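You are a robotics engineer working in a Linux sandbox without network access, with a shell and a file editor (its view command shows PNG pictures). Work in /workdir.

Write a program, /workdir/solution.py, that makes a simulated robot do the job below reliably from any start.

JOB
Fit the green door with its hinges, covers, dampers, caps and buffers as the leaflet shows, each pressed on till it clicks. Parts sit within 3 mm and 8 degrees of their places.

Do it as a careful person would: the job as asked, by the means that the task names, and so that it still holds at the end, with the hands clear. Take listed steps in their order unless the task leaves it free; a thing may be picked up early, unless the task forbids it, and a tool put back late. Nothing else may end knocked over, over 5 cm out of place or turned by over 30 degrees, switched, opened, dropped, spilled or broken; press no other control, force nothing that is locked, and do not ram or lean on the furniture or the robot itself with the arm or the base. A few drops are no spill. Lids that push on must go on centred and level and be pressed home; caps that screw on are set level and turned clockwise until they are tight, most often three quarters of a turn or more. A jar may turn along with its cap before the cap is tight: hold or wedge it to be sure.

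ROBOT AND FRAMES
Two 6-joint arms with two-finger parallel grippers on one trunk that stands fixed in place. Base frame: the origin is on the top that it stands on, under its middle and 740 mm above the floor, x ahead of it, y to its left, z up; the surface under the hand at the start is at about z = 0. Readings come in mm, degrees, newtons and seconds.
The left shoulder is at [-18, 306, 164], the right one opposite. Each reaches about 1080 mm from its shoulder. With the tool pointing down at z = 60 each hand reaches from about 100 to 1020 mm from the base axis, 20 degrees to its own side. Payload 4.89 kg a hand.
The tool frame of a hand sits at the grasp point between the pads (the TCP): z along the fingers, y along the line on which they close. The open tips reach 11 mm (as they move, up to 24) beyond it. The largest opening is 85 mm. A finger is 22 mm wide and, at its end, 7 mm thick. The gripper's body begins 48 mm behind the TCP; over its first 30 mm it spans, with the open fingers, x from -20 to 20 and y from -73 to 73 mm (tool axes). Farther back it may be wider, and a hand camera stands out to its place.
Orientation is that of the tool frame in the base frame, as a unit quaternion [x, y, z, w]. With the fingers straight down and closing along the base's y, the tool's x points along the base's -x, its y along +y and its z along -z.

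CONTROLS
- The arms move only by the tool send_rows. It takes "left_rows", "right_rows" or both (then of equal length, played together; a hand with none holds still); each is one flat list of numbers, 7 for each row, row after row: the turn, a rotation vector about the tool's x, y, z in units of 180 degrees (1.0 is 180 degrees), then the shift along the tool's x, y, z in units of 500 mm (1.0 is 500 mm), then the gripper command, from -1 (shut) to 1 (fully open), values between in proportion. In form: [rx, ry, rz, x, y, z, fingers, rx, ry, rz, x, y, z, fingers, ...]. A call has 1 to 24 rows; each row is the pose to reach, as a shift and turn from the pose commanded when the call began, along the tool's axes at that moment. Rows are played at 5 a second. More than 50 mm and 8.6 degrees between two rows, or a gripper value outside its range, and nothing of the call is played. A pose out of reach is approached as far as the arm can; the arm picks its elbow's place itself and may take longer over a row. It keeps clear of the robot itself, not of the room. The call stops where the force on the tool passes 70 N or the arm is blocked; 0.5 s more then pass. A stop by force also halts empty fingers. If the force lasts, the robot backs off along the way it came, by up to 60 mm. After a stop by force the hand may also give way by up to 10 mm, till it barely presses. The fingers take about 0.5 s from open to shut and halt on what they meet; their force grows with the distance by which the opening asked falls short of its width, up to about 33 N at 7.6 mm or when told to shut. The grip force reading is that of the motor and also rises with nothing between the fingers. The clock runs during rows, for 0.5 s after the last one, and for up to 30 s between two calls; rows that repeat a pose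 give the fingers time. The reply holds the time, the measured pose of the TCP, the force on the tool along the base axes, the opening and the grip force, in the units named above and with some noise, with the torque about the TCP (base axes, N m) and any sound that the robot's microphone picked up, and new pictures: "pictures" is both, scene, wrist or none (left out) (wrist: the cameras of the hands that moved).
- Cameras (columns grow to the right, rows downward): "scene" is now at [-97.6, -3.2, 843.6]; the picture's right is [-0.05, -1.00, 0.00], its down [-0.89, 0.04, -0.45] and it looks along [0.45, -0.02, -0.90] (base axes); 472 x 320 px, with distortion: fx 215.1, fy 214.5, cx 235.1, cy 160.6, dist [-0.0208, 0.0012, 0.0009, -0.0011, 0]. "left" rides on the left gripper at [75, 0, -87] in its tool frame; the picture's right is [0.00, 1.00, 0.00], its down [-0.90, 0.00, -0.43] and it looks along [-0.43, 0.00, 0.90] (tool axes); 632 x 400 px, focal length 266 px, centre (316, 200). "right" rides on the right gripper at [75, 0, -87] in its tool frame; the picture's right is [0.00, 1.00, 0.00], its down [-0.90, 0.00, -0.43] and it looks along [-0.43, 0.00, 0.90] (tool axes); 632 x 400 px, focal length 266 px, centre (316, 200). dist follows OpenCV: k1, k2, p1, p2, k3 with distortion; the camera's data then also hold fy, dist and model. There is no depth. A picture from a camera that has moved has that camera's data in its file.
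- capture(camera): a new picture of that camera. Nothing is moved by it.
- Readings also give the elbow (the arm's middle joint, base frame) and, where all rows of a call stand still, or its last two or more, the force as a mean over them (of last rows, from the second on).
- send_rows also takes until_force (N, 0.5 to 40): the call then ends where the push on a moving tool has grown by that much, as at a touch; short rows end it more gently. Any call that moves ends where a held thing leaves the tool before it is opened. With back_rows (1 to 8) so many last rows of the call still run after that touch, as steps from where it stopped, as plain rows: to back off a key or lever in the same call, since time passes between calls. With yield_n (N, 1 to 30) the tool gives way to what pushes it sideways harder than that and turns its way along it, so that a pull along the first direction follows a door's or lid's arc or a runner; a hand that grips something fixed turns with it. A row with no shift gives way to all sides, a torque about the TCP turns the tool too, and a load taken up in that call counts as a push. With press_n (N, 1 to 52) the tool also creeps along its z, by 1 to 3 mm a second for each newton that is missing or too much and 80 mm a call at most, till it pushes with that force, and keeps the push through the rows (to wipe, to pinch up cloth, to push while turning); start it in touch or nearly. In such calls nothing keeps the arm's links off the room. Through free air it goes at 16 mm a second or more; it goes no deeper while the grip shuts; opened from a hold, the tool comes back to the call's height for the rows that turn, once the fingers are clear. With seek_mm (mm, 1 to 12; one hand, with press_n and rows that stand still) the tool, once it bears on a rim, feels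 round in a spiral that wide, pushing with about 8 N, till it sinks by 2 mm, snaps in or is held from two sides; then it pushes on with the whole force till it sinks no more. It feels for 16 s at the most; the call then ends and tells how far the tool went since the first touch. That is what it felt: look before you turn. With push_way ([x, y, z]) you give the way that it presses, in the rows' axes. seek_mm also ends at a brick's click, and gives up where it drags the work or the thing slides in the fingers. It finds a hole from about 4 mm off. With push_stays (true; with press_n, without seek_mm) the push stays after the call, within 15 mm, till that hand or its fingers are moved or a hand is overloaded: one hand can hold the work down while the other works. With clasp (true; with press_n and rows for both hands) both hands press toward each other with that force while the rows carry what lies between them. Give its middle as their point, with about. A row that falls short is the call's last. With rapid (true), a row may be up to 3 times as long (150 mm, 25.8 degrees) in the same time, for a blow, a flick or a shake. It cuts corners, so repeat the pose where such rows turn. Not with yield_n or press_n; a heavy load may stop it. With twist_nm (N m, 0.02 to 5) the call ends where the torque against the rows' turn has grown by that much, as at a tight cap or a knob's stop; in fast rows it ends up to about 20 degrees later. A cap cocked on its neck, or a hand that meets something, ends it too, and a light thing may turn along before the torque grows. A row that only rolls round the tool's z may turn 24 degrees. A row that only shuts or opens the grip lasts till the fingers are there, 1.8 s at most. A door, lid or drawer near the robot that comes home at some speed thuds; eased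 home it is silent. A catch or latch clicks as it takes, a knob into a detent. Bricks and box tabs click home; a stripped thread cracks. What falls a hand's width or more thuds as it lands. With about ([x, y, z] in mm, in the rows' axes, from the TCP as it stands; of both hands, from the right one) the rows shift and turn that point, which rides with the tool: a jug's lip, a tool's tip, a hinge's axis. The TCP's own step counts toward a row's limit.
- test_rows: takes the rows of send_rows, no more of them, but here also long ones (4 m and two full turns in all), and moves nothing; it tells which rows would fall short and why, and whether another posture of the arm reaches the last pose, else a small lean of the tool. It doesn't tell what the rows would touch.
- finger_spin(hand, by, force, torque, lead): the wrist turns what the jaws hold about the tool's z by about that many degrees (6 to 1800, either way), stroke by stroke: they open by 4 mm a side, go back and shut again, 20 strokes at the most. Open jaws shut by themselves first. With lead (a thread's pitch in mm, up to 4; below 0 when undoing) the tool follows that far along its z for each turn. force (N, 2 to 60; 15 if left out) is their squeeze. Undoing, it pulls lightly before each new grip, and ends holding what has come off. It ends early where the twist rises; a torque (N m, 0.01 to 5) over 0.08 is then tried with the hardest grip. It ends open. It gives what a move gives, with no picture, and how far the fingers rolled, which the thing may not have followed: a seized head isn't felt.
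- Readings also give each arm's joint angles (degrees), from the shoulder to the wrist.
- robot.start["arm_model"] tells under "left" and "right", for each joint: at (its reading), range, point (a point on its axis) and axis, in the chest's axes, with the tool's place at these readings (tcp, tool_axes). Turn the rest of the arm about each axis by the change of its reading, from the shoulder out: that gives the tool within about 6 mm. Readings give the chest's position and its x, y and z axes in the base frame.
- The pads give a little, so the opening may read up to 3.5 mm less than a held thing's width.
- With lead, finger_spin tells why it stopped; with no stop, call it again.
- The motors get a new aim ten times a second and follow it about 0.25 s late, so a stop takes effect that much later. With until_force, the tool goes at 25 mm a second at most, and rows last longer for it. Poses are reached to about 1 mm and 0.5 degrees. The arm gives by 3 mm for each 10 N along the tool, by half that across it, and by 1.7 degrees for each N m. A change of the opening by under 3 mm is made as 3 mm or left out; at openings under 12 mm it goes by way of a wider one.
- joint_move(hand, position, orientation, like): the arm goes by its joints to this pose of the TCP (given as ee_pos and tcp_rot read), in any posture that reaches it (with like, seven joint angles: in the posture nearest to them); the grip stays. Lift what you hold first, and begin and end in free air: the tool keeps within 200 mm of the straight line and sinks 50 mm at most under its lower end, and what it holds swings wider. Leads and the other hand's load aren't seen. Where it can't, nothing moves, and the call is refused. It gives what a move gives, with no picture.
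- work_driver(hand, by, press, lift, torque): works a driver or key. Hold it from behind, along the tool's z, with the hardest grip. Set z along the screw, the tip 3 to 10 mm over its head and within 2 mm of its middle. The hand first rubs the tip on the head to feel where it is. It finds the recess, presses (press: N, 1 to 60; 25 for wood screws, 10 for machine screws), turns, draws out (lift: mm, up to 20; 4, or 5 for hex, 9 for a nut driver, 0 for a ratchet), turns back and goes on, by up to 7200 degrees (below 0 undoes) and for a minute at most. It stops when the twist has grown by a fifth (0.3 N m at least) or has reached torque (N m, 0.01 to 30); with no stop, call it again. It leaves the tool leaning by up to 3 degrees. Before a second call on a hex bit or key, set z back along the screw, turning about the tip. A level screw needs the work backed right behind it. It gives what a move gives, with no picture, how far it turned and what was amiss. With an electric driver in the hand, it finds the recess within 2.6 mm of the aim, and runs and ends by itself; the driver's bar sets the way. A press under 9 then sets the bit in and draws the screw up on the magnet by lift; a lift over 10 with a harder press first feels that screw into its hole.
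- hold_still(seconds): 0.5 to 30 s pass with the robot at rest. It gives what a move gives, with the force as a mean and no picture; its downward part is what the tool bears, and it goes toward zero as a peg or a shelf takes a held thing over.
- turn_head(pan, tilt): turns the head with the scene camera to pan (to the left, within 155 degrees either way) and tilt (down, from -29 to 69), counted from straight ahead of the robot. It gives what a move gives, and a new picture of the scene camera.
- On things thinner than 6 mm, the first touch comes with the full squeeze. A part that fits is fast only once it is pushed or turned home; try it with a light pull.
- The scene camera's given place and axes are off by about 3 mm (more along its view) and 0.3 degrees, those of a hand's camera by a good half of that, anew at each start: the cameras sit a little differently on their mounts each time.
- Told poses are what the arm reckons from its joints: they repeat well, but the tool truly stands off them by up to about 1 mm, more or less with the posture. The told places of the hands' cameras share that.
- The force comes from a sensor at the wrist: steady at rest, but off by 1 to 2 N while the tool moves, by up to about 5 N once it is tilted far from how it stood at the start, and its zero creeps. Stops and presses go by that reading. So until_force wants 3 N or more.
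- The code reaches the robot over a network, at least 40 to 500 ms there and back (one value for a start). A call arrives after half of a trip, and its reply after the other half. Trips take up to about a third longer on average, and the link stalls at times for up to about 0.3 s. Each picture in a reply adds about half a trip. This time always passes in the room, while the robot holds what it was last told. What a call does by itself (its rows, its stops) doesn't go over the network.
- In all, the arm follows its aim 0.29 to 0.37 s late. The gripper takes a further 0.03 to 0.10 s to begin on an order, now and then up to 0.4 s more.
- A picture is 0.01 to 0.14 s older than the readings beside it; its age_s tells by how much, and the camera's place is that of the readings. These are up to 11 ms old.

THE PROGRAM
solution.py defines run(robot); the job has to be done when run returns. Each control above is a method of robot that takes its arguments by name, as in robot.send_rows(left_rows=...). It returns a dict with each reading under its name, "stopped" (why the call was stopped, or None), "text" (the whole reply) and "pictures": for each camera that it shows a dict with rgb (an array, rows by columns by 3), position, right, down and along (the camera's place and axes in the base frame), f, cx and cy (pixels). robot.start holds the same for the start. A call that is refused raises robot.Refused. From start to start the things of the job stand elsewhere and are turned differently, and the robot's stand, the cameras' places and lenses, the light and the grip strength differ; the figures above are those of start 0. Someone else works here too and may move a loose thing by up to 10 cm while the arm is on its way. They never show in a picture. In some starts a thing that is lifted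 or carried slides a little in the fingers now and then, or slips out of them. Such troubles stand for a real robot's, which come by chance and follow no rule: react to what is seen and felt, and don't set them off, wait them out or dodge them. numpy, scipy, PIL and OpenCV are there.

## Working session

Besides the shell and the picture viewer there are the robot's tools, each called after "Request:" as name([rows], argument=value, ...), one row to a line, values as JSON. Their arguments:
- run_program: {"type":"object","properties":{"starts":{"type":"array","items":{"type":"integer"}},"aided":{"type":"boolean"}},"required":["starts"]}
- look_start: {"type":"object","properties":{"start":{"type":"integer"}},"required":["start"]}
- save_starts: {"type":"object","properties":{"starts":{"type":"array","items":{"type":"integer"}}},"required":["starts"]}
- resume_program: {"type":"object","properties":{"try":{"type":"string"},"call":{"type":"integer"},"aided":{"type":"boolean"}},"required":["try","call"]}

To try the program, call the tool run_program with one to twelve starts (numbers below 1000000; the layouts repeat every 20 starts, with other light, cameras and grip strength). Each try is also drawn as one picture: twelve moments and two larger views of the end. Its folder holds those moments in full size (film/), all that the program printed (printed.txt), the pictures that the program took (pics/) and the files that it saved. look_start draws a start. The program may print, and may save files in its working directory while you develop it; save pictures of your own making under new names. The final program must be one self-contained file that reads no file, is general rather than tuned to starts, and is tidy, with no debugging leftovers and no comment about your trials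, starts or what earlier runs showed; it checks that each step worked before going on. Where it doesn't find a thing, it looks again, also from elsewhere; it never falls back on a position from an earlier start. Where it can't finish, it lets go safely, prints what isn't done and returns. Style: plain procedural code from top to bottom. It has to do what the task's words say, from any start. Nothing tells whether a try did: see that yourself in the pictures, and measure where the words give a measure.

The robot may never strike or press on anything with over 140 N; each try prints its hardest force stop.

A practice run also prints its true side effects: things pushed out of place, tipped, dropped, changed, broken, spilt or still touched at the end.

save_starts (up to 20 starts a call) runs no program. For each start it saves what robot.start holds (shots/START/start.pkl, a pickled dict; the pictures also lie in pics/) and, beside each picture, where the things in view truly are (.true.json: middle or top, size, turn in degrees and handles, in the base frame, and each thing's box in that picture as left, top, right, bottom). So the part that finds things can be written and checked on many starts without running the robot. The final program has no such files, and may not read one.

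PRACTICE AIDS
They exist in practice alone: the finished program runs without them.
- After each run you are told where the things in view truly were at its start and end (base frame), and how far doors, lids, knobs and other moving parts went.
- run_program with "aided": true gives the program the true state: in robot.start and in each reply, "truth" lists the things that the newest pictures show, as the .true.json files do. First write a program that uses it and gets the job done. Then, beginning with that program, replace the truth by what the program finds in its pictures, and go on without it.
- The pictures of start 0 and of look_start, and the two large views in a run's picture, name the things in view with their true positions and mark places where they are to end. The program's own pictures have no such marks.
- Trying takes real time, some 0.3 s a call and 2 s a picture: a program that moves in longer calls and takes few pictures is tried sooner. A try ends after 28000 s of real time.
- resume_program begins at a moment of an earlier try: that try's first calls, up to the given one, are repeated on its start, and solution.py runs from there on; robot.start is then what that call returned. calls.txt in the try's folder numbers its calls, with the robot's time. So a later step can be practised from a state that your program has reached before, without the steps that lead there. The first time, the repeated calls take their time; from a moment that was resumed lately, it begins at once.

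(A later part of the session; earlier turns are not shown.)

Request:
run_program(starts=[154,157,160,161,162,163,164,165,166,167,168,169], aided=true)

```text
start 154: the program ran to its end; ended at 1142 s after 557 calls; force stops 0; side effects: none; picture: runs/028_start154/film.png
truly, at the start (base frame, mm): green cupboard door middle [357.0, 119.0, 25.0], turned 93.0 degrees; cup hinge middle [451.0, 350.0, 32.0], turned -90.0 degrees; cup hinge middle [528.0, -254.0, 19.0], turned -106.0 degrees; cup cover middle [288.0, -255.0, 13.0], turned 69.0 degrees; hinge damper middle [330.0, 436.0, 20.0], turned 150.0 degrees; hinge damper middle [274.0, -152.0, 20.0], turned 104.0 degrees; arm cap middle [348.0, -305.0, 15.0], turned -13.0 degrees; door buffer middle [374.0, -147.0, 16.0], turned -1.0 degrees; cracked rubber mount middle [293.0, -555.0, 28.0], turned -90.0 degrees; new rubber mount middle [293.0, -595.0, 28.0], turned -90.0 degrees; pad plate middle [395.0, -625.0, 5.0], turned -90.0 degrees; leaflet middle [559.0, -750.0, 133.0], turned -90.0 degrees; spares block middle [225.0, -575.0, 8.0], turned -90.0 degrees
truly, at the end (base frame, mm): green cupboard door middle [358.0, 120.0, 25.0], turned 93.0 degrees; cup hinge middle [247.0, 229.0, 41.0], turned 93.0 degrees; cup hinge middle [259.0, 0.0, 41.0], turned 93.0 degrees; cup cover middle [288.0, 231.0, 39.0], turned 93.0 degrees; cup cover middle [300.0, 1.0, 39.0], turned 93.0 degrees; hinge damper middle [251.0, 229.0, 58.0], turned 93.0 degrees; hinge damper middle [263.0, 0.0, 58.0], turned 93.0 degrees; arm cap middle [214.0, 227.0, 53.0], turned 93.0 degrees; arm cap middle [226.0, -2.0, 53.0], turned -87.0 degrees; door buffer middle [439.0, -34.0, 34.0], turned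 55.0 degrees; hinge parts board middle [365.0, 92.0, 13.0], turned -90.0 degrees; leaflet middle [625.0, 90.0, 133.0], turned -90.0 degrees
Setback: a cap is not where it was thought to be.
Setback: a cap is not where it was thought to be.
Setback: a cap is not where it was thought to be.
All parts are fitted.
dev: sim 1142.2 real 2261 cpu 142 views 126

start 157: the program ran to its end; ended at 1014 s after 558 calls; force stops 0; side effects: none; picture: runs/028_start157/film.png
truly, at the start (base frame, mm): green cupboard door middle [303.0, 60.0, 22.0], turned 173.0 degrees; cup hinge middle [192.0, 261.0, 16.0], turned 146.0 degrees; cup hinge middle [268.0, -202.0, 22.0], turned -116.0 degrees; cup cover middle [228.0, 229.0, 13.0], turned -122.0 degrees; cup cover middle [225.0, -280.0, 12.0], turned 18.0 degrees; hinge damper middle [346.0, 266.0, 20.0], turned -117.0 degrees; hinge damper middle [297.0, -317.0, 20.0], turned -68.0 degrees; arm cap middle [521.0, 255.0, 10.0], turned -165.0 degrees; arm cap middle [501.0, -343.0, 15.0], turned -11.0 degrees; leaflet middle [625.0, -10.0, 133.0], turned -90.0 degrees; pad plate middle [395.0, -725.0, 5.0], turned -90.0 degrees; hinge parts board middle [365.0, -10.0, 13.0], turned -90.0 degrees; spares block middle [225.0, -675.0, 8.0], turned -90.0 degrees; leaflet middle [559.0, -850.0, 133.0], turned -90.0 degrees; cracked rubber mount middle [158.0, -655.0, 28.0], turned -90.0 degrees
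truly, at the end (base frame, mm): green cupboard door middle [307.0, 60.0, 22.0], turned 173.0 degrees; cup hinge middle [180.0, -31.0, 34.0], turned 173.0 degrees; cup hinge middle [409.0, -58.0, 34.0], turned 174.0 degrees; cup cover middle [413.0, -17.0, 34.0], turned 174.0 degrees; cup cover middle [185.0, 10.0, 34.0], turned 174.0 degrees; hinge damper middle [181.0, -28.0, 51.0], turned 174.0 degrees; hinge damper middle [409.0, -55.0, 51.0], turned 174.0 degrees; arm cap middle [176.0, -65.0, 45.0], turned -7.0 degrees; arm cap middle [405.0, -92.0, 45.0], turned 173.0 degrees; door buffer middle [158.0, 151.0, 35.0], turned 72.0 degrees; door buffer middle [472.0, 114.0, 35.0], turned 3.0 degrees; leaflet middle [625.0, -10.0, 133.0], turned -90.0 degrees; hinge parts board middle [368.0, -9.0, 13.0], turned -90.0 degrees
All parts are fitted.
dev: sim 1014.2 real 2163 cpu 114 views 106

start 160: the program ran to its end; ended at 1195 s after 623 calls; force stops 0; side effects: none; picture: runs/028_start160/film.png
truly, at the start (base frame, mm): green cupboard door middle [329.0, -35.0, 25.0], turned 91.0 degrees; cup hinge middle [187.0, 265.0, 17.0], turned 67.0 degrees; cup hinge middle [489.0, -292.0, 26.0], turned 91.0 degrees; cup cover middle [273.0, 358.0, 13.0], turned -137.0 degrees; cup cover middle [315.0, -402.0, 12.0], turned 145.0 degrees; hinge damper middle [375.0, 283.0, 20.0], turned -178.0 degrees; hinge damper middle [188.0, -291.0, 12.0], turned -28.0 degrees; arm cap middle [475.0, 324.0, 15.0], turned -91.0 degrees; arm cap middle [228.0, -370.0, 15.0], turned 169.0 degrees; door buffer middle [478.0, -394.0, 16.0], turned 90.0 degrees; new rubber mount middle [293.0, -695.0, 28.0], turned -90.0 degrees; new rubber mount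 middle [248.0, -695.0, 28.0], turned -90.0 degrees; new rubber mount middle [203.0, -695.0, 28.0], turned -90.0 degrees; cracked rubber mount middle [293.0, -655.0, 28.0], turned -90.0 degrees; cracked rubber mount middle [248.0, -655.0, 28.0], turned -90.0 degrees; hinge parts board middle [365.0, -10.0, 13.0], turned -90.0 degrees
truly, at the end (base frame, mm): green cupboard door middle [329.0, -35.0, 25.0], turned 91.0 degrees; cup hinge middle [223.0, 78.0, 41.0], turned 91.0 degrees; cup hinge middle [226.0, -152.0, 41.0], turned 91.0 degrees; cup cover middle [264.0, 79.0, 39.0], turned -89.0 degrees; cup cover middle [267.0, -151.0, 39.0], turned 90.0 degrees; hinge damper middle [230.0, -152.0, 58.0], turned 91.0 degrees; hinge damper middle [227.0, 78.0, 58.0], turned 91.0 degrees; arm cap middle [189.0, 78.0, 53.0], turned 91.0 degrees; arm cap middle [192.0, -152.0, 53.0], turned 91.0 degrees; door buffer middle [405.0, -192.0, 34.0], turned 78.0 degrees; door buffer middle [400.0, 124.0, 34.0], turned 9.0 degrees; leaflet middle [625.0, -10.0, 133.0], turned -90.0 degrees; hinge parts board middle [366.0, -10.0, 13.0], turned -90.0 degrees
Setback: a cover is not where it was thought to be.
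Setback: the damper has slipped from the fingers.
Setback: the damper has slipped from the fingers.
All parts are fitted.
dev: sim 1194.6 real 2367 cpu 158 views 132

start 161: the program ran to its end; ended at 1209 s after 581 calls; force stops 0; side effects: none; picture: runs/028_start161/film.png
truly, at the start (base frame, mm): green cupboard door middle [256.0, 58.0, 25.0], turned -53.0 degrees; cup hinge middle [428.0, 342.0, 26.0], turned 25.0 degrees; cup hinge middle [421.0, -220.0, 26.0], turned 87.0 degrees; cup cover middle [262.0, 431.0, 12.0], turned 46.0 degrees; cup cover middle [161.0, -274.0, 11.0], turned 60.0 degrees; hinge damper middle [443.0, 438.0, 20.0], turned 134.0 degrees; hinge damper middle [198.0, -180.0, 20.0], turned 13.0 degrees; arm cap middle [245.0, -335.0, 15.0], turned 46.0 degrees; leaflet middle [509.0, -800.0, 133.0], turned -90.0 degrees; new rubber mount middle [243.0, -645.0, 28.0], turned -90.0 degrees; pad plate middle [345.0, -675.0, 5.0], turned -90.0 degrees; new rubber mount middle [198.0, -645.0, 28.0], turned -90.0 degrees; cracked rubber mount middle [243.0, -605.0, 28.0], turned -90.0 degrees; new rubber mount middle [153.0, -645.0, 28.0], turned -90.0 degrees; cracked rubber mount middle [198.0, -605.0, 28.0], turned -90.0 degrees; spares block middle [175.0, -625.0, 8.0], turned -90.0 degrees
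truly, at the end (base frame, mm): green cupboard door middle [259.0, 55.0, 25.0], turned -54.0 degrees; cup hinge middle [275.0, 210.0, 41.0], turned -54.0 degrees; cup hinge middle [411.0, 25.0, 41.0], turned -54.0 degrees; cup cover middle [378.0, 0.0, 39.0], turned 127.0 degrees; cup cover middle [242.0, 186.0, 39.0], turned -53.0 degrees; hinge damper middle [272.0, 208.0, 58.0], turned -54.0 degrees; hinge damper middle [408.0, 22.0, 58.0], turned -54.0 degrees; arm cap middle [302.0, 230.0, 53.0], turned -54.0 degrees; arm cap middle [438.0, 44.0, 53.0], turned -53.0 degrees; door buffer middle [106.0, 139.0, 34.0], turned 93.0 degrees; leaflet middle [575.0, 40.0, 133.0], turned -90.0 degrees; hinge parts board middle [317.0, 40.0, 13.0], turned -90.0 degrees
Setback: the hinge is not seen to lie on its seat.
All parts are fitted.
dev: sim 1208.6 real 2614 cpu 126 views 113

start 162: the program ran to its end; ended at 1216 s after 603 calls; force stops 0; side effects: none; picture: runs/028_start162/film.png
truly, at the start (base frame, mm): green cupboard door middle [314.0, 52.0, 25.0], turned 94.0 degrees; cup hinge middle [193.0, 417.0, 16.0], turned 145.0 degrees; cup hinge middle [279.0, -210.0, 22.0], turned 101.0 degrees; cup cover middle [331.0, 477.0, 12.0], turned -63.0 degrees; cup cover middle [348.0, -303.0, 12.0], turned -59.0 degrees; hinge damper middle [484.0, 473.0, 20.0], turned -117.0 degrees; hinge damper middle [504.0, -246.0, 20.0], turned 125.0 degrees; arm cap middle [266.0, 293.0, 15.0], turned -90.0 degrees; arm cap middle [473.0, -316.0, 13.0], turned -24.0 degrees; door buffer middle [382.0, 432.0, 16.0], turned -165.0 degrees; door buffer middle [504.0, -79.0, 16.0], turned 114.0 degrees; pad plate middle [395.0, -625.0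, 5.0], turned -90.0 degrees; leaflet middle [559.0, -750.0, 133.0], turned -90.0 degrees; hinge parts board middle [365.0, 90.0, 13.0], turned -90.0 degrees; leaflet middle [625.0, 90.0, 133.0], turned -90.0 degrees
truly, at the end (base frame, mm): green cupboard door middle [316.0, 52.0, 25.0], turned 94.0 degrees; cup hinge middle [219.0, -69.0, 41.0], turned 93.0 degrees; cup hinge middle [205.0, 160.0, 41.0], turned 94.0 degrees; cup cover middle [260.0, -67.0, 39.0], turned -87.0 degrees; cup cover middle [245.0, 163.0, 39.0], turned 94.0 degrees; hinge damper middle [209.0, 161.0, 58.0], turned 94.0 degrees; hinge damper middle [223.0, -69.0, 58.0], turned 93.0 degrees; arm cap middle [185.0, -71.0, 53.0], turned -87.0 degrees; arm cap middle [171.0, 158.0, 53.0], turned -86.0 degrees; door buffer middle [380.0, 214.0, 34.0], turned -81.0 degrees; door buffer middle [399.0, -101.0, 34.0], turned -19.0 degrees; hinge parts board middle [366.0, 90.0, 13.0], turned -90.0 degrees
Setback: the hinge is not seen to lie on its seat.
Setback: the fingers were stopped on the way to the hinge.
Setback: the hinge has slipped from the fingers.
All parts are fitted.
dev: sim 1216.1 real 2513 cpu 192 views 121

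start 163: the program ran to its end; ended at 919 s after 510 calls; force stops 0; side effects: none; picture: runs/028_start163/film.png
truly, at the start (base frame, mm): green cupboard door middle [330.0, 90.0, 25.0], turned -90.0 degrees; cup hinge middle [530.0, 430.0, 19.0], turned -87.0 degrees; cup hinge middle [350.0, -301.0, 15.0], turned 18.0 degrees; cup cover middle [212.0, -149.0, 11.0], turned 55.0 degrees; hinge damper middle [317.0, 354.0, 20.0], turned 89.0 degrees; hinge damper middle [301.0, -179.0, 20.0], turned -134.0 degrees; arm cap middle [341.0, 443.0, 15.0], turned 113.0 degrees; arm cap middle [261.0, -249.0, 15.0], turned -7.0 degrees; door buffer middle [418.0, -170.0, 19.0], turned 136.0 degrees; leaflet middle [625.0, 90.0, 133.0], turned -90.0 degrees; pad plate middle [395.0, -625.0, 5.0], turned -90.0 degrees; hinge parts board middle [365.0, 90.0, 13.0], turned -90.0 degrees; leaflet middle [559.0, -750.0, 133.0], turned -90.0 degrees; spares block middle [225.0, -575.0, 8.0], turned -90.0 degrees
truly, at the end (base frame, mm): green cupboard door middle [333.0, 85.0, 25.0], turned -89.0 degrees; cup hinge middle [436.0, 201.0, 41.0], turned -89.0 degrees; cup hinge middle [439.0, -29.0, 41.0], turned -89.0 degrees; cup cover middle [395.0, 201.0, 39.0], turned 90.0 degrees; cup cover middle [398.0, -29.0, 39.0], turned 90.0 degrees; hinge damper middle [432.0, 201.0, 58.0], turned -90.0 degrees; hinge damper middle [435.0, -29.0, 58.0], turned -89.0 degrees; arm cap middle [472.0, -28.0, 53.0], turned -89.0 degrees; arm cap middle [470.0, 202.0, 53.0], turned -90.0 degrees; door buffer middle [261.0, -73.0, 34.0], turned 176.0 degrees; door buffer middle [258.0, 243.0, 34.0], turned -145.0 degrees; hinge parts board middle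 [366.0, 90.0, 13.0], turned -90.0 degrees; leaflet middle [625.0, 90.0, 133.0], turned -90.0 degrees
All parts are fitted.
dev: sim 918.7 real 1998 cpu 94 views 104

start 164: the program ran to its end; ended at 1003 s after 553 calls; force stops 0; side effects: none; picture: runs/028_start164/film.png
truly, at the start (base frame, mm): green cupboard door middle [309.0, 162.0, 22.0], turned -168.0 degrees; cup hinge middle [387.0, 482.0, 22.0], turned 153.0 degrees; cup hinge middle [479.0, -274.0, 26.0], turned 129.0 degrees; cup cover middle [512.0, 358.0, 12.0], turned -48.0 degrees; cup cover middle [246.0, -258.0, 13.0], turned 50.0 degrees; hinge damper middle [284.0, 463.0, 20.0], turned 173.0 degrees; hinge damper middle [301.0, -155.0, 20.0], turned 144.0 degrees; arm cap middle [314.0, 382.0, 15.0], turned -22.0 degrees; arm cap middle [232.0, -139.0, 15.0], turned 103.0 degrees; door buffer middle [524.0, 446.0, 7.0], turned 17.0 degrees; leaflet middle [625.0, 90.0, 133.0], turned -90.0 degrees; hinge parts board middle [365.0, 90.0, 13.0], turned -90.0 degrees; cracked rubber mount middle [292.0, -555.0, 28.0], turned -90.0 degrees; pad plate middle [395.0, -625.0, 5.0], turned -90.0 degrees
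truly, at the end (base frame, mm): green cupboard door middle [311.0, 166.0, 22.0], turned -168.0 degrees; cup hinge middle [445.0, 86.0, 34.0], turned -168.0 degrees; cup hinge middle [220.0, 39.0, 34.0], turned -168.0 degrees; cup cover middle [437.0, 126.0, 34.0], turned -169.0 degrees; cup cover middle [212.0, 79.0, 34.0], turned -168.0 degrees; hinge damper middle [445.0, 89.0, 51.0], turned -168.0 degrees; hinge damper middle [220.0, 42.0, 51.0], turned -168.0 degrees; arm cap middle [452.0, 52.0, 45.0], turned 12.0 degrees; arm cap middle [227.0, 6.0, 45.0], turned 12.0 degrees; door buffer middle [142.0, 205.0, 35.0], turned 93.0 degrees; door buffer middle [451.0, 269.0, 35.0], turned -132.0 degrees; hinge parts board middle [367.0, 93.0, 13.0], turned -90.0 degrees
All parts are fitted.
dev: sim 1002.5 real 2121 cpu 110 views 104

start 165: the program ran to its end; ended at 1202 s after 665 calls; force stops 0; side effects: none; picture: runs/028_start165/film.png
truly, at the start (base frame, mm): green cupboard door middle [293.0, 101.0, 25.0], turned 97.0 degrees; cup hinge middle [453.0, 348.0, 32.0], turned -90.0 degrees; cup hinge middle [453.0, -168.0, 32.0], turned -90.0 degrees; cup cover middle [501.0, -310.0, 11.0], turned 148.0 degrees; hinge damper middle [495.0, 418.0, 20.0], turned -99.0 degrees; hinge damper middle [364.0, -218.0, 20.0], turned 66.0 degrees; arm cap middle [344.0, -285.0, 15.0], turned -132.0 degrees; leaflet middle [625.0, 90.0, 133.0], turned -90.0 degrees; hinge parts board middle [365.0, 90.0, 13.0], turned -90.0 degrees; cracked rubber mount middle [293.0, -555.0, 28.0], turned -90.0 degrees; new rubber mount middle [293.0, -595.0, 28.0], turned -90.0 degrees; pad plate middle [395.0, -625.0, 5.0], turned -90.0 degrees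; spares block middle [225.0, -575.0, 8.0], turned -90.0 degrees; leaflet middle [559.0, -750.0, 133.0], turned -90.0 degrees
truly, at the end (base frame, mm): green cupboard door middle [294.0, 102.0, 25.0], turned 97.0 degrees; cup hinge middle [203.0, -25.0, 39.0], turned 97.0 degrees; cup hinge middle [174.0, 203.0, 34.0], turned 98.0 degrees; cup cover middle [215.0, 208.0, 34.0], turned 98.0 degrees; cup cover middle [244.0, -20.0, 39.0], turned 97.0 degrees; hinge damper middle [178.0, 204.0, 51.0], turned 98.0 degrees; hinge damper middle [207.0, -24.0, 56.0], turned 97.0 degrees; arm cap middle [141.0, 199.0, 45.0], turned -83.0 degrees; arm cap middle [170.0, -29.0, 50.0], turned -83.0 degrees; door buffer middle [346.0, 268.0, 34.0], turned 60.0 degrees; hinge parts board middle [366.0, 90.0, 13.0], turned -90.0 degrees; leaflet middle [625.0, 90.0, 133.0], turned -90.0 degrees; cracked rubber mount middle [293.0, -555.0, 28.0], turned -90.0 degrees
Setback: the hinge has not clicked.
Setback: the cap or the door has shifted.
Setback: the buffer is not seen to lie on its seat.
Setback: the buffer is not seen to lie on its seat.
Setback: the buffer has slipped from the fingers.
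Setback: the buffer is not seen to lie on its seat.
All parts are fitted.
dev: sim 1201.4 real 2423 cpu 113 views 135

start 166: the program ran to its end; ended at 1018 s after 560 calls; force stops 0; side effects: none; picture: runs/028_start166/film.png
truly, at the start (base frame, mm): green cupboard door middle [306.0, 82.0, 22.0], turned 6.0 degrees; cup hinge middle [360.0, -204.0, 22.0], turned -169.0 degrees; cup cover middle [501.0, 444.0, 12.0], turned 179.0 degrees; cup cover middle [221.0, -214.0, 12.0], turned 180.0 degrees; hinge damper middle [335.0, 379.0, 20.0], turned 28.0 degrees; hinge damper middle [275.0, -266.0, 20.0], turned 146.0 degrees; arm cap middle [516.0, 346.0, 12.0], turned 89.0 degrees; arm cap middle [217.0, -114.0, 15.0], turned 134.0 degrees; door buffer middle [474.0, 391.0, 16.0], turned 9.0 degrees; cracked rubber mount middle [293.0, -555.0, 28.0], turned -90.0 degrees; new rubber mount middle [293.0, -595.0, 28.0], turned -90.0 degrees; cracked rubber mount middle [248.0, -555.0, 28.0], turned -90.0 degrees; pad plate middle [395.0, -625.0, 5.0], turned -90.0 degrees; new rubber mount middle [248.0, -595.0, 28.0], turned -90.0 degrees; spares block middle [225.0, -575.0, 8.0], turned -90.0 degrees; leaflet middle [559.0, -750.0, 133.0], turned -90.0 degrees
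truly, at the end (base frame, mm): green cupboard door middle [303.0, 81.0, 22.0], turned 4.0 degrees; cup hinge middle [181.0, 178.0, 34.0], turned 4.0 degrees; cup hinge middle [410.0, 194.0, 34.0], turned 5.0 degrees; cup cover middle [183.0, 137.0, 34.0], turned 4.0 degrees; cup cover middle [413.0, 153.0, 34.0], turned 5.0 degrees; hinge damper middle [410.0, 191.0, 51.0], turned 5.0 degrees; hinge damper middle [181.0, 175.0, 51.0], turned 4.0 degrees; arm cap middle [407.0, 228.0, 46.0], turned 4.0 degrees; arm cap middle [178.0, 212.0, 46.0], turned 4.0 degrees; door buffer middle [465.0, 20.0, 34.0], turned 145.0 degrees; door buffer middle [150.0, -3.0, 34.0], turned -30.0 degrees; leaflet middle [625.0, 90.0, 133.0], turned -90.0 degrees; hinge parts board middle [358.0, 104.0, 13.0], turned -90.0 degrees; cracked rubber mount middle [293.0, -555.0, 28.0], turned -90.0 degrees
Setback: the hinge is not seen to lie on its seat.
All parts are fitted.
dev: sim 1018.2 real 2218 cpu 102 views 109

start 167: the program ran to its end; ended at 969 s after 488 calls; force stops 0; side effects: none; picture: runs/028_start167/film.png
truly, at the start (base frame, mm): green cupboard door middle [305.0, -11.0, 25.0], turned -113.0 degrees; cup hinge middle [189.0, 272.0, 18.0], turned 65.0 degrees; cup hinge middle [487.0, -393.0, 19.0], turned 179.0 degrees; cup cover middle [321.0, 343.0, 13.0], turned 113.0 degrees; cup cover middle [254.0, -231.0, 13.0], turned -32.0 degrees; hinge damper middle [476.0, 348.0, 20.0], turned -47.0 degrees; hinge damper middle [291.0, -316.0, 20.0], turned -178.0 degrees; arm cap middle [363.0, -337.0, 15.0], turned 59.0 degrees; door buffer middle [345.0, 252.0, 16.0], turned -25.0 degrees; door buffer middle [531.0, -262.0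, 7.0], turned -30.0 degrees; cracked rubber mount middle [292.0, -655.0, 28.0], turned -90.0 degrees; new rubber mount middle [292.0, -695.0, 28.0], turned -90.0 degrees; cracked rubber mount middle [247.0, -655.0, 28.0], turned -90.0 degrees; pad plate middle [395.0, -725.0, 5.0], turned -90.0 degrees; new rubber mount middle [247.0, -695.0, 28.0], turned -90.0 degrees; leaflet middle [559.0, -850.0, 133.0], turned -90.0 degrees
truly, at the end (base frame, mm): green cupboard door middle [306.0, -10.0, 25.0], turned -113.0 degrees; cup hinge middle [359.0, -157.0, 41.0], turned -113.0 degrees; cup cover middle [410.0, 71.0, 39.0], turned 67.0 degrees; cup cover middle [321.0, -141.0, 39.0], turned 67.0 degrees; hinge damper middle [444.0, 56.0, 58.0], turned -113.0 degrees; hinge damper middle [355.0, -156.0, 58.0], turned -113.0 degrees; arm cap middle [479.0, 42.0, 53.0], turned -113.0 degrees; arm cap middle [390.0, -170.0, 53.0], turned -113.0 degrees; door buffer middle [178.0, -128.0, 34.0], turned -135.0 degrees; door buffer middle [300.0, 163.0, 34.0], turned -150.0 degrees; leaflet middle [625.0, -10.0, 133.0], turned -90.0 degrees
Setback: the left arm did not get where it was sent: it fell short.
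All parts are fitted.
dev: sim 968.8 real 2025 cpu 97 views 99

start 168: the program ran to its end; ended at 1072 s after 586 calls; force stops 0; side effects: none; picture: runs/028_start168/film.png
truly, at the start (base frame, mm): green cupboard door middle [280.0, 90.0, 25.0], turned -90.0 degrees; cup hinge middle [296.0, 338.0, 22.0], turned -156.0 degrees; cup hinge middle [416.0, -283.0, 26.0], turned 86.0 degrees; cup cover middle [295.0, -166.0, 13.0], turned 105.0 degrees; hinge damper middle [146.0, -253.0, 20.0], turned 104.0 degrees; arm cap middle [238.0, -263.0, 15.0], turned -148.0 degrees; leaflet middle [509.0, -750.0, 133.0], turned -90.0 degrees; pad plate middle [345.0, -625.0, 5.0], turned -90.0 degrees; new rubber mount middle [242.0, -595.0, 28.0], turned -90.0 degrees; new rubber mount middle [197.0, -595.0, 28.0], turned -90.0 degrees; cracked rubber mount middle [197.0, -555.0, 28.0], turned -90.0 degrees; spares block middle [175.0, -575.0, 8.0], turned -90.0 degrees; light switch rocker middle [684.0, -950.0, 453.0], turned to 7.0 degrees (shut -7.0, open 7.0)
truly, at the end (base frame, mm): green cupboard door middle [276.0, 94.0, 25.0], turned -92.0 degrees; cup hinge middle [376.0, -25.0, 41.0], turned -92.0 degrees; cup cover middle [344.0, 206.0, 39.0], turned 89.0 degrees; cup cover middle [335.0, -24.0, 39.0], turned 87.0 degrees; hinge damper middle [372.0, -25.0, 58.0], turned -92.0 degrees; arm cap middle [410.0, -27.0, 53.0], turned -92.0 degrees; door buffer middle [197.0, -61.0, 34.0], turned -110.0 degrees; hinge parts board middle [315.0, 90.0, 13.0], turned -90.0 degrees; leaflet middle [575.0, 90.0, 133.0], turned -90.0 degrees; cracked rubber mount middle [107.0, -555.0, 28.0], turned -90.0 degrees
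truly, parts that move: light switch rocker turns from -7 (shut) to 7 (open) degrees: 7 at the start, 7 to 7 on the way, 7 at the end
Setback: the buffer is not seen to lie on its seat.
Setback: a buffer is not where it was thought to be.
All parts are fitted.
dev: sim 1071.6 real 2087 cpu 113 views 127

start 169: the program ran to its end; ended at 902 s after 485 calls; force stops 0; side effects: none; picture: runs/028_start169/film.png
truly, at the start (base frame, mm): green cupboard door middle [301.0, 5.0, 25.0], turned -80.0 degrees; cup hinge middle [453.0, 298.0, 32.0], turned -90.0 degrees; cup hinge middle [405.0, -286.0, 32.0], turned -100.0 degrees; cup cover middle [292.0, 340.0, 13.0], turned -100.0 degrees; cup cover middle [234.0, -312.0, 13.0], turned -54.0 degrees; hinge damper middle [351.0, 309.0, 20.0], turned 135.0 degrees; hinge damper middle [298.0, -261.0, 20.0], turned 102.0 degrees; arm cap middle [229.0, 304.0, 15.0], turned 163.0 degrees; arm cap middle [359.0, -365.0, 13.0], turned 7.0 degrees; door buffer middle [242.0, -246.0, 16.0], turned -108.0 degrees; hinge parts board middle [365.0, 40.0, 13.0], turned -90.0 degrees; cracked rubber mount middle [293.0, -605.0, 28.0], turned -90.0 degrees; new rubber mount middle [293.0, -645.0, 28.0], turned -90.0 degrees; leaflet middle [625.0, 40.0, 133.0], turned -90.0 degrees; pad plate middle [395.0, -675.0, 5.0], turned -90.0 degrees; leaflet middle [559.0, -800.0, 133.0], turned -90.0 degrees
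truly, at the end (base frame, mm): green cupboard door middle [303.0, 7.0, 25.0], turned -79.0 degrees; cup hinge middle [385.0, 140.0, 41.0], turned -79.0 degrees; cup hinge middle [427.0, -86.0, 41.0], turned -79.0 degrees; cup cover middle [387.0, -94.0, 39.0], turned 101.0 degrees; cup cover middle [344.0, 132.0, 39.0], turned -80.0 degrees; hinge damper middle [381.0, 139.0, 58.0], turned -79.0 degrees; hinge damper middle [423.0, -87.0, 58.0], turned -79.0 degrees; arm cap middle [418.0, 146.0, 53.0], turned -79.0 degrees; arm cap middle [460.0, -80.0, 53.0], turned 100.0 degrees; door buffer middle [202.0, 149.0, 34.0], turned 89.0 degrees; hinge parts board middle [366.0, 40.0, 13.0], turned -90.0 degrees
All parts are fitted.
dev: sim 901.7 real 1912 cpu 98 views 103
```

```bash
cd /workdir; ls runs/028_start165 | head -20; grep -v "^  \[.*\(check_hand\|track_door\|come_down\|press \)" runs/028_start165/log.txt | cut -c1-170 | head -120
```

```text
calls.txt
dev.pkl
film
film.png
log.txt
pics
printed.txt
solution.py
  [66 c42 v19] calibrate 0.81 door [293.2 101.2 34.3][97.4 0.1 0.1] rise 0.9
  [66 c42 v19] take_stock hin[453. 348.  31.] hin[ 453. -168.   30.] cov[280. 472.  13.] cov[ 502. -311.   10.] dam[496. 418.  19.] dam[ 364. -219.   20.] cap[ 344. -286.
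 == hinge c42 t66 setbacks 0
  [97 c46 v21] identify hinge l [420.8 348.3 25.1][0. -0.2 -0.3] moved 0.6 m0.82
  [97 c46 v21] plan_carry hinge to seat c5 l w16/36 t0 at [31.  0. 32.] room 0 e0 -> l w16/28 t0 at [31.  0. 32.] room 0 e5 [236. -22.] cpu 3
  [114 c54 v22] close_on o15.9 f[ 0. -1. -0.]
  [124 c60 v23] hold_door None
  [139 c70 v26] hold_door None
  [156 c82 v27] confirm hinge DONE clicked True
 == hinge c82 t156 setbacks 0
  [162 c86 v29] identify hinge r [420.6 -168.3  25.7][0.2 -0.  0.1] moved 1.6 m0.70
  [162 c86 v29] plan_carry hinge to seat c16 r w16/36 t0 at [31.  0. 32.] room 0 e0 -> r w16/28 t0 at [31.  0. 32.] room 0 e16 [207. 206.] cpu 1
  [178 c94 v30] close_on o15.9 f[-0. -0.  0.]
  [196 c101 v31] plan_leave r w16/28 t2 at [32. -0. 36.] room 0 e0
  [216 c109 v31] hold_door (([ 19.8, -80.6,   0.1]), ([-4.,  2., 18.]))
  [221 c113 v33] plan_leave r w16/28 t5 at [33. -0. 39.] room 0 e0
  <c119> None | time_s: 246.7 left_ee_pos: [377.3, 129.6, 57.6] left_tcp_rot: [0.759, 0.638, -0.085, -0.099] left_contact_force: [0.0, 0.1, 17.0] left_mean force: [-0.93,
  [247 c119 v33] feel_in moved [ -0.3  -1.4 -11. ]
  [286 c145 v36] identify hinge l [207.1 205.8 35.2][-172.2  -0.2  -0.2] moved 1.1 m0.81
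Setback: the hinge has not clicked.
 == hinge c145 t286 setbacks 1
  [292 c149 v38] identify hinge l [207.1 205.6 35.3][-172.  -0.   0.1] moved 0.4 m0.82
  [312 c158 v38] hold_door (([-159.2,  -40.2,   -0.5]), ([-4.,  0., 16.]))
  [327 c168 v39] confirm hinge DONE clicked True
 == cover c168 t327 setbacks 0
  [334 c172 v41] identify cover l [280.4 472.5 13.][68.5 0. -0.] moved 1.0 m0.77
  [334 c172 v41] plan_carry cover to seat c29 l w69/85 t15 at [ 1.  0. 16.] room 1 e6 -> l w69/81 t15 at [ 1.  0. 16.] room 0 e6 [216. 207.] cpu 1
  [349 c180 v42] close_on o68.7 f[ 1. -0.  0.]
  [367 c191 v43] hold_door (([-160.2,  -40.5,   -0.8]), ([-4., -3., 16.]))
  [394 c210 v46] confirm cover DONE clicked True
 == cover c210 t394 setbacks 0
  [400 c214 v48] identify cover r [501.8 -311.6  11.6][55.8 -8.3 8.8] moved 2.5 m0.68
  [400 c214 v48] plan_carry cover to seat c13 r w23/43 t12 at [ 0. 21. 22.] room 0 e2 -> r w23/35 t0 at [ 0. 21. 22.] room 0 e0 [246. -21.] cpu 0
  [410 c219 v49] close_on o23.1 f[-1.  0. -1.]
  [418 c224 v50] hold_door None
  [442 c241 v53] confirm cover DONE clicked True
 == damper c241 t442 setbacks 0
  [449 c245 v55] identify damper l [501.5 417.4 19.5][-9.4 0. -0.] moved 1.3 m0.72
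  [449 c245 v55] plan_carry damper to seat c6 l w23/43 t0 at [-0.  0. 19.] room 0 e0 -> l w23/35 t0 at [-0.  0. 19.] room 0 e6 [174. 201.] cpu 2
  [471 c254 v56] close_on o23.1 f[ 0.  0. -0.]
  [482 c260 v57] plan_leave l w23/35 t3 at [ 0.  0. 19.] room 0 e0 lift 1
  [495 c267 v57] hold_door (([-119.8,  -80. ,   -7.5]), ([-3., -3., 16.]))
  [498 c271 v59] plan_leave l w23/35 t0 at [ 0.  0. 19.] room 0 e0
  [524 c288 v60] confirm damper DONE clicked True
 == damper c288 t524 setbacks 0
  [532 c292 v62] identify damper r [360.3 -216.3  19.5][155.4  0.  0.] moved 1.7 m0.66
  [532 c292 v62] plan_carry damper to seat c3 r w23/43 t0 at [-0.  0. 19.] room 0 e0 -> r w23/35 t0 at [-0.  0. 19.] room 0 e3 [204. -26.] cpu 0
  [552 c301 v63] close_on o23.1 f[-0.  1.  0.]
  [558 c305 v64] plan_leave r w23/35 t2 at [-2. -0. 19.] room 0 e0
  [570 c312 v64] hold_door (([119.7, -80.1,  -2.1]), ([-4.,  1., 15.]))
  [596 c331 v67] confirm damper DONE clicked True
 == cap c331 t596 setbacks 0
  [605 c335 v69] identify cap r [345.2 -285.1  16.2][-41.5  1.6  1.4] moved 3.2 m0.70
  [605 c335 v69] plan_carry cap to seat c4 r w22/42 t2 at [-0.  0. 20.] room 0 e1 -> r w22/34 t0 at [-0.  0. 20.] room 0 e3 [171. -31.] cpu 2
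  [625 c344 v70] close_on o22.8 f[-1.  0.  1.]
  [642 c355 v71] hold_door (([119.9, -61.1,  -1.6]), ([-1.,  3., 18.]))
  [668 c374 v74] confirm cap DONE clicked True
 == cap c374 t668 setbacks 0
  [677 c378 v76] identify cap l [359.8 447.4 15.][95.1 0.  0.] moved 0.5 m0.77
  [677 c378 v76] plan_carry cap to seat c17 l w22/29 t0 at [-0.  0. 20.] room 8 e10 -> l w22/34 t0 at [-0.  0. 20.] room 0 e7 [143. 197.] cpu 0
  [686 c383 v77] close_on o22.5 f[0. 0. 0.]
  [700 c388 v78] plan_leave None
Setback: the cap or the door has shifted.
 == cap c388 t700 setbacks 1
  [700 c389 v79] plan_leave None
  [700 c389 v79] plan_leave l w22/34 t3 at [-0.  0. 21.] room 0 e0
 == cap c399 t718 setbacks 1
  [724 c403 v82] identify cap l [289.4 101.  40.1][-2.8 -2.4 -0.8] moved 0.7 m0.78
  [724 c403 v82] plan_carry cap to seat c20 l w22/42 t13 at [ 6.  0. 23.] room 0 e3 -> l w22/34 t13 at [ 6.  0. 23.] room 0 e8 [141. 198.] cpu 1
  [737 c408 v83] close_on o22.5 f[ 1.  0. -0.]
  [761 c420 v84] hold_door (([-120.2,  -59.9,   -5.4]), ([-4., -3., 16.]))
  [764 c424 v86] plan_leave l w22/34 t15 at [ 6. -0. 23.] room 0 e0
  [787 c439 v87] confirm cap DONE clicked True
 == buffer c439 t787 setbacks 0
  [795 c443 v89] identify buffer l [471.9 491.7 16.][98.8 82.4 180.] moved 2.0 m0.73
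  [795 c443 v89] plan_carry buffer to seat c47 l w8/28 t8 at [-20.   0. -14.] room 0 e2 -> r w14/26 t0 at [-0.  0. 25.] room 0 e3 lift 3 [388. -46.] HANDOVER cpu 14
  [825 c451 v90] close_on o7.2 f[1. 0. 0.]
  [852 c465 v92] close_on o12.9 f[-4.  2.  1.]
  [861 c469 v93] plan_leave r w14/26 t2 at [-0. -0. 25.] room 0 e0 lift 3
  [861 c469 v93] hold_door None
Setback: the buffer is not seen to lie on its seat.
 == buffer c478 t873 setbacks 1
  [878 c482 v98] identify buffer r [385.7 -44.1 46.5][123.6 27.9  0.] moved 8.0 m0.65
  [878 c482 v98] plan_carry buffer to seat c8 r w14/34 t13 at [-1.  0. 26.] room 0 e2 -> r w14/26 t13 at [-1.  0. 26.] room 0 e5 lift 3 [386. -46.] cpu 1
  [902 c492 v99] close_on o13.5 f[-0.  0.  1.]
  [907 c496 v100] hold_door None
Setback: the buffer is not seen to lie on its seat.
 == buffer c508 t924 setbacks 2
  [928 c512 v105] identify buffer r [388. -48.8 46.9][-62.3 32.7  0.] moved 10.7 m0.76
  [928 c512 v105] plan_carry buffer to seat c9 r w14/34 t3 at [-4.  0. 27.] room 0 e0 -> r w14/26 t28 at [-4.  0. 27.] room 0 e8 lift 3 [386. -46.] cpu 1
  [944 c520 v106] close_on o13.5 f[-1.  0.  0.]
  <c523> stopped in row 20 (right hand): the held thing left the tool; the commanded pose is now the measured one | 
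Setback: the buffer has slipped from the fingers.
 == buffer c523 t952 setbacks 3
  [964 c531 v110] search_part [382.3 -48.2 46.5][-160.4  44.3  -5.]
  [970 c535 v112] identify buffer r [382.6 -48.1 46.8][-156.2  45.7  0.] moved 0.9 m0.74
  [970 c535 v112] plan_carry buffer to seat c14 r w14/34 t1 at [-9.  0. 25.] room 0 e1 -> r w14/26 t43 at [-9.  0. 25.] room 0 e12 lift 3 [386. -46.] cpu 1
  [985 c543 v113] close_on o14.1 f[-1.  0.  0.]
  [991 c547 v114] hold_door None
Setback: the buffer is not seen to lie on its seat.
 == buffer c559 t1006 setbacks 0
  [1013 c563 v119] identify buffer r [258.5 -167.1  16.8][25.2  84.3 -180.] moved 2.5 m0.56
  [1013 c563 v119] plan_carry buffer to seat c54 r w8/28 t6 at [-20.   0. -14.] room 0 e4 -> l w14/26 t4 at [-0.  0. 25.] room 0 e7 lift 3 [346. 268.] HANDOVER cpu 11
  [1042 c572 v120] close_on o7.5 f[-1.  1.  1.]
  [1072 c586 v122] close_on o12.9 f[-1.  0.  1.]
  [1096 c598 v123] hold_door (([-160. ,   19.5,   -5.1]), ([-3., -3., 15.]))
  [1133 c625 v127] confirm buffer DONE clicked True
 == buffer c625 t1133 setbacks 4
  [1139 c629 v129] identify buffer r [385.5 -47.8 45.8][142.4  2.1 -18.8] moved 6.5 m0.59
  [1139 c629 v129] plan_carry buffer to seat c22 r w14/26 t19 at [-0.  0. 27.] room 8 e11 -> r w14/26 t3 at [-0.  0. 27.] room 0 e0 [386. -46.] cpu 0
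  [1159 c638 v130] close_on o13.5 f[-2.  1.  0.]
  [1169 c643 v131] plan_leave r w14/26 t3 at [-3.  0. 28.] room 0 e0
  [1169 c643 v131] hold_door None
  [1197 c663 v134] confirm buffer DONE clicked True
All parts are fitted.
dev: sim 1201.4 real 2423 cpu 113 views 135
```

```bash
cd /workdir; sed -n '/== hinge/,/== cover/p' runs/028_start162/log.txt | cut -c1-190 | head -90
```

```text
 == hinge c41 t66 setbacks 0
  [99 c46 v21] identify hinge r [310.4 -203.4  24.4][-168.8  16.5  -0.4] moved 1.2 m0.69
  [99 c46 v21] plan_carry hinge to seat c14 r w16/36 t2 at [27.  0. 30.] room 0 e2 -> r w16/28 t15 at [27.  0. 30.] room 0 e5 [234. 162.] cpu 4
  [117 c51 v22] come_down r short -0.8
  [118 c52 v22] close_on o16.0 f[ 0. -1.  0.]
  [125 c56 v23] check_hand 0.50 o16.0 d[-2.3 -0.3 -9.8][0. -0.1 0.] true-mine(tool) [ 4.4 -0.1 -3.8]
  [125 c56 v23] track_door 0.68 d[0.5 -0.1 -0.][-0.1 -0. -0.]
  [125 c56 v23] plan_leave r w16/28 t15 at [29.  0. 39.] room 0 e0
  [125 c56 v23] hold_door None
  [132 c62 v25] check_hand 0.56 o16.0 d[0.1 -0.1 0.][0. 0. 0.] true-mine(tool) [ 4.6 -0.2 -4.1]
  [132 c62 v25] track_door 0.71 d[0.1 0.5 -0.][0. 0. -0.]
  [139 c67 v25] come_down r short 13.9
  <c68> stopped in row 3 (right hand): it sank and bears again, or is held from two sides; the commanded pose is now the measured one | time_s: 154.3 left_ee_pos: [471.1, 211.7, 244.2] left_
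  [154 c68 v25] feel_in moved [  0.4   1.2 -14.6]
Setback: the hinge is not seen to lie on its seat.
 == hinge c71 t158 setbacks 1
  [166 c76 v28] identify hinge l [234.1 162.9 35.5][-176.5  -0.1  -0.2] moved 9.9 m0.83
  [166 c76 v28] track_door 0.85 d[0.1 0.2 -0.][0. -0. -0.]
  [169 c77 v28] hold_door None
  [173 c79 v28] come_down l short 2.3
  [179 c83 v28] press 0.3->-0.9 f[-6.  3. 20.] clicks 1
  [182 c86 v29] confirm hinge DONE clicked True
 == hinge c86 t182 setbacks 0
  [189 c90 v31] identify hinge l [209.7 444.5 20.2][-115.7  15.7  29.5] moved 0.9 m0.76
  [189 c90 v31] plan_carry hinge to seat NONE cpu 0
  [189 c90 v31] plan_carry hinge ASIDE NONE cpu 8
  [189 c90 v31] plan_carry hinge to seat NONE cpu 0
  [189 c90 v31] plan_carry hinge ASIDE c155 l w20/40 t33 at [32. 12. 25.] room 0 e17 -> l w20/32 t62 at [32. 12. 25.] room 0 e30 [350. 127.] cpu 4
  [189 c90 v31] plan_carry hinge to seat NONE cpu 0
  [189 c90 v31] plan_carry hinge ASIDE c152 l w20/40 t33 at [32. 12. 25.] room 0 e14 -> l w20/32 t62 at [32. 12. 25.] room 0 e30 [341. 126.] cpu 4
  <c94> SHORT left at [ -51.  -25.  152.   94.   96. -155.] gap 6 goal [ -51.  -25.  154.   97.   96. -155.] other [35.  0. 85. 85. 90. 56.]
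  [218 c94 v32] come_down l short 24.9
Setback: the fingers were stopped on the way to the hinge.
 == hinge c95 t219 setbacks 2
  [225 c99 v34] identify hinge l [209.7 444.5 19.8][-115.8  15.9  29.3] moved 0.5 m0.73
  [225 c99 v34] plan_carry hinge to seat NONE cpu 0
  [225 c99 v34] plan_carry hinge ASIDE NONE cpu 7
  [225 c99 v34] plan_carry hinge to seat NONE cpu 0
  [225 c99 v34] plan_carry hinge ASIDE c196 l w20/32 t35 at [38. 17. 23.] room 4 e26 -> l w20/32 t35 at [38. 17. 23.] room 0 e66 [315. 105.] cpu 5
  [225 c99 v34] plan_carry hinge to seat NONE cpu 0
  [225 c99 v34] plan_carry hinge ASIDE c192 l w20/32 t35 at [39. 15. 22.] room 4 e22 -> l w20/32 t35 at [39. 15. 22.] room 0 e66 [314. 103.] cpu 5
  [257 c106 v35] come_down l short -0.0
  [259 c107 v35] close_on o18.0 f[-1.  2. 11.]
  <c110> stopped in row 6 (left hand): the held thing left the tool; the commanded pose is now the measured one | 
Setback: the hinge has slipped from the fingers.
 == hinge c110 t263 setbacks 4
  [277 c118 v39] search_part [187.9 423.8 21.1][-105.8  -2.3 163.4]
  [312 c122 v41] identify hinge l [187. 423.9 21.7][-101.8  -1.  140.6] moved 13.0 m0.70
  [312 c122 v41] plan_carry hinge to seat c138 l w16/20 t39 at [76.  0. -9.] room 24 e51 -> r w16/28 t15 at [35.  0. 30.] room 0 e5 [248. -67.] HANDOVER cpu 4
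  [312 c122 v41] plan_carry hinge ASIDE c159 l w16/20 t39 at [76.  0. -9.] room 24 e48 -> l w16/20 t39 at [76.  0. -9.] room 8 e75 [370.  72.] cpu 1
  [312 c122 v41] plan_carry hinge to seat c131 l w16/20 t39 at [73.  0. -9.] room 25 e46 -> r w16/28 t15 at [35.  0. 30.] room 0 e5 [248. -67.] HANDOVER cpu 4
  [312 c122 v41] plan_carry hinge ASIDE c152 l w16/20 t39 at [70.  0. -9.] room 25 e50 -> l w16/20 t39 at [70.  0. -9.] room 9 e76 [374.  77.] cpu 1
  [336 c129 v42] come_down l short -0.1
  [338 c130 v42] close_on o16.0 f[2. 2. 2.]
  [356 c137 v44] check_hand 0.63x2 o16.0 d[-0.5 0.4 -0.1][0. -0.2 -0.] true-mine(tool) [0.1 0.2 1.1]
  [366 c142 v44] come_down r short 0.1
  [367 c143 v44] close_on o16.0 f[ 1. -1. -3.]
  [376 c147 v45] check_hand 0.72 o16.0 d[0.1 -0.9 0.2][0.  0.1 -0.] true-mine(tool) [ 0.5  0.5 -1.1]
  [376 c147 v45] track_door 0.79 d[0.4 -0.1 -0.][-0.1 0. -0.]
  [392 c154 v45] come_down l short 11.3
  [394 c155 v45] hold_door (([160.2, -19.7,  -0.8]), ([-4.,  5., 16.]))
  [397 c159 v47] check_hand 0.77 o16.0 d[0.1 -0.  0.1][0. 0. -0.] true-mine(tool) [ 0.6  0.1 -1.6]
  [397 c159 v47] track_door 0.60 d[-0.  0.1 -0.][0.1 0. 0.]
  [405 c164 v47] come_down r short 11.3
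  <c165> stopped in row 3 (right hand): it sank and bears again, or is held from two sides; the commanded pose is now the measured one | time_s: 412.9 left_ee_pos: [324.3, 213.1, 57.7] left_
  [413 c165 v47] feel_in moved [ 0.1 -1.5 -9.4]
  [426 c174 v48] come_down r short 2.2
  [432 c178 v48] press 0.5->-1.3 f[-4. -4. 20.] clicks 1
  [438 c183 v49] confirm hinge DONE clicked True
 == cover c183 t438 setbacks 0
```

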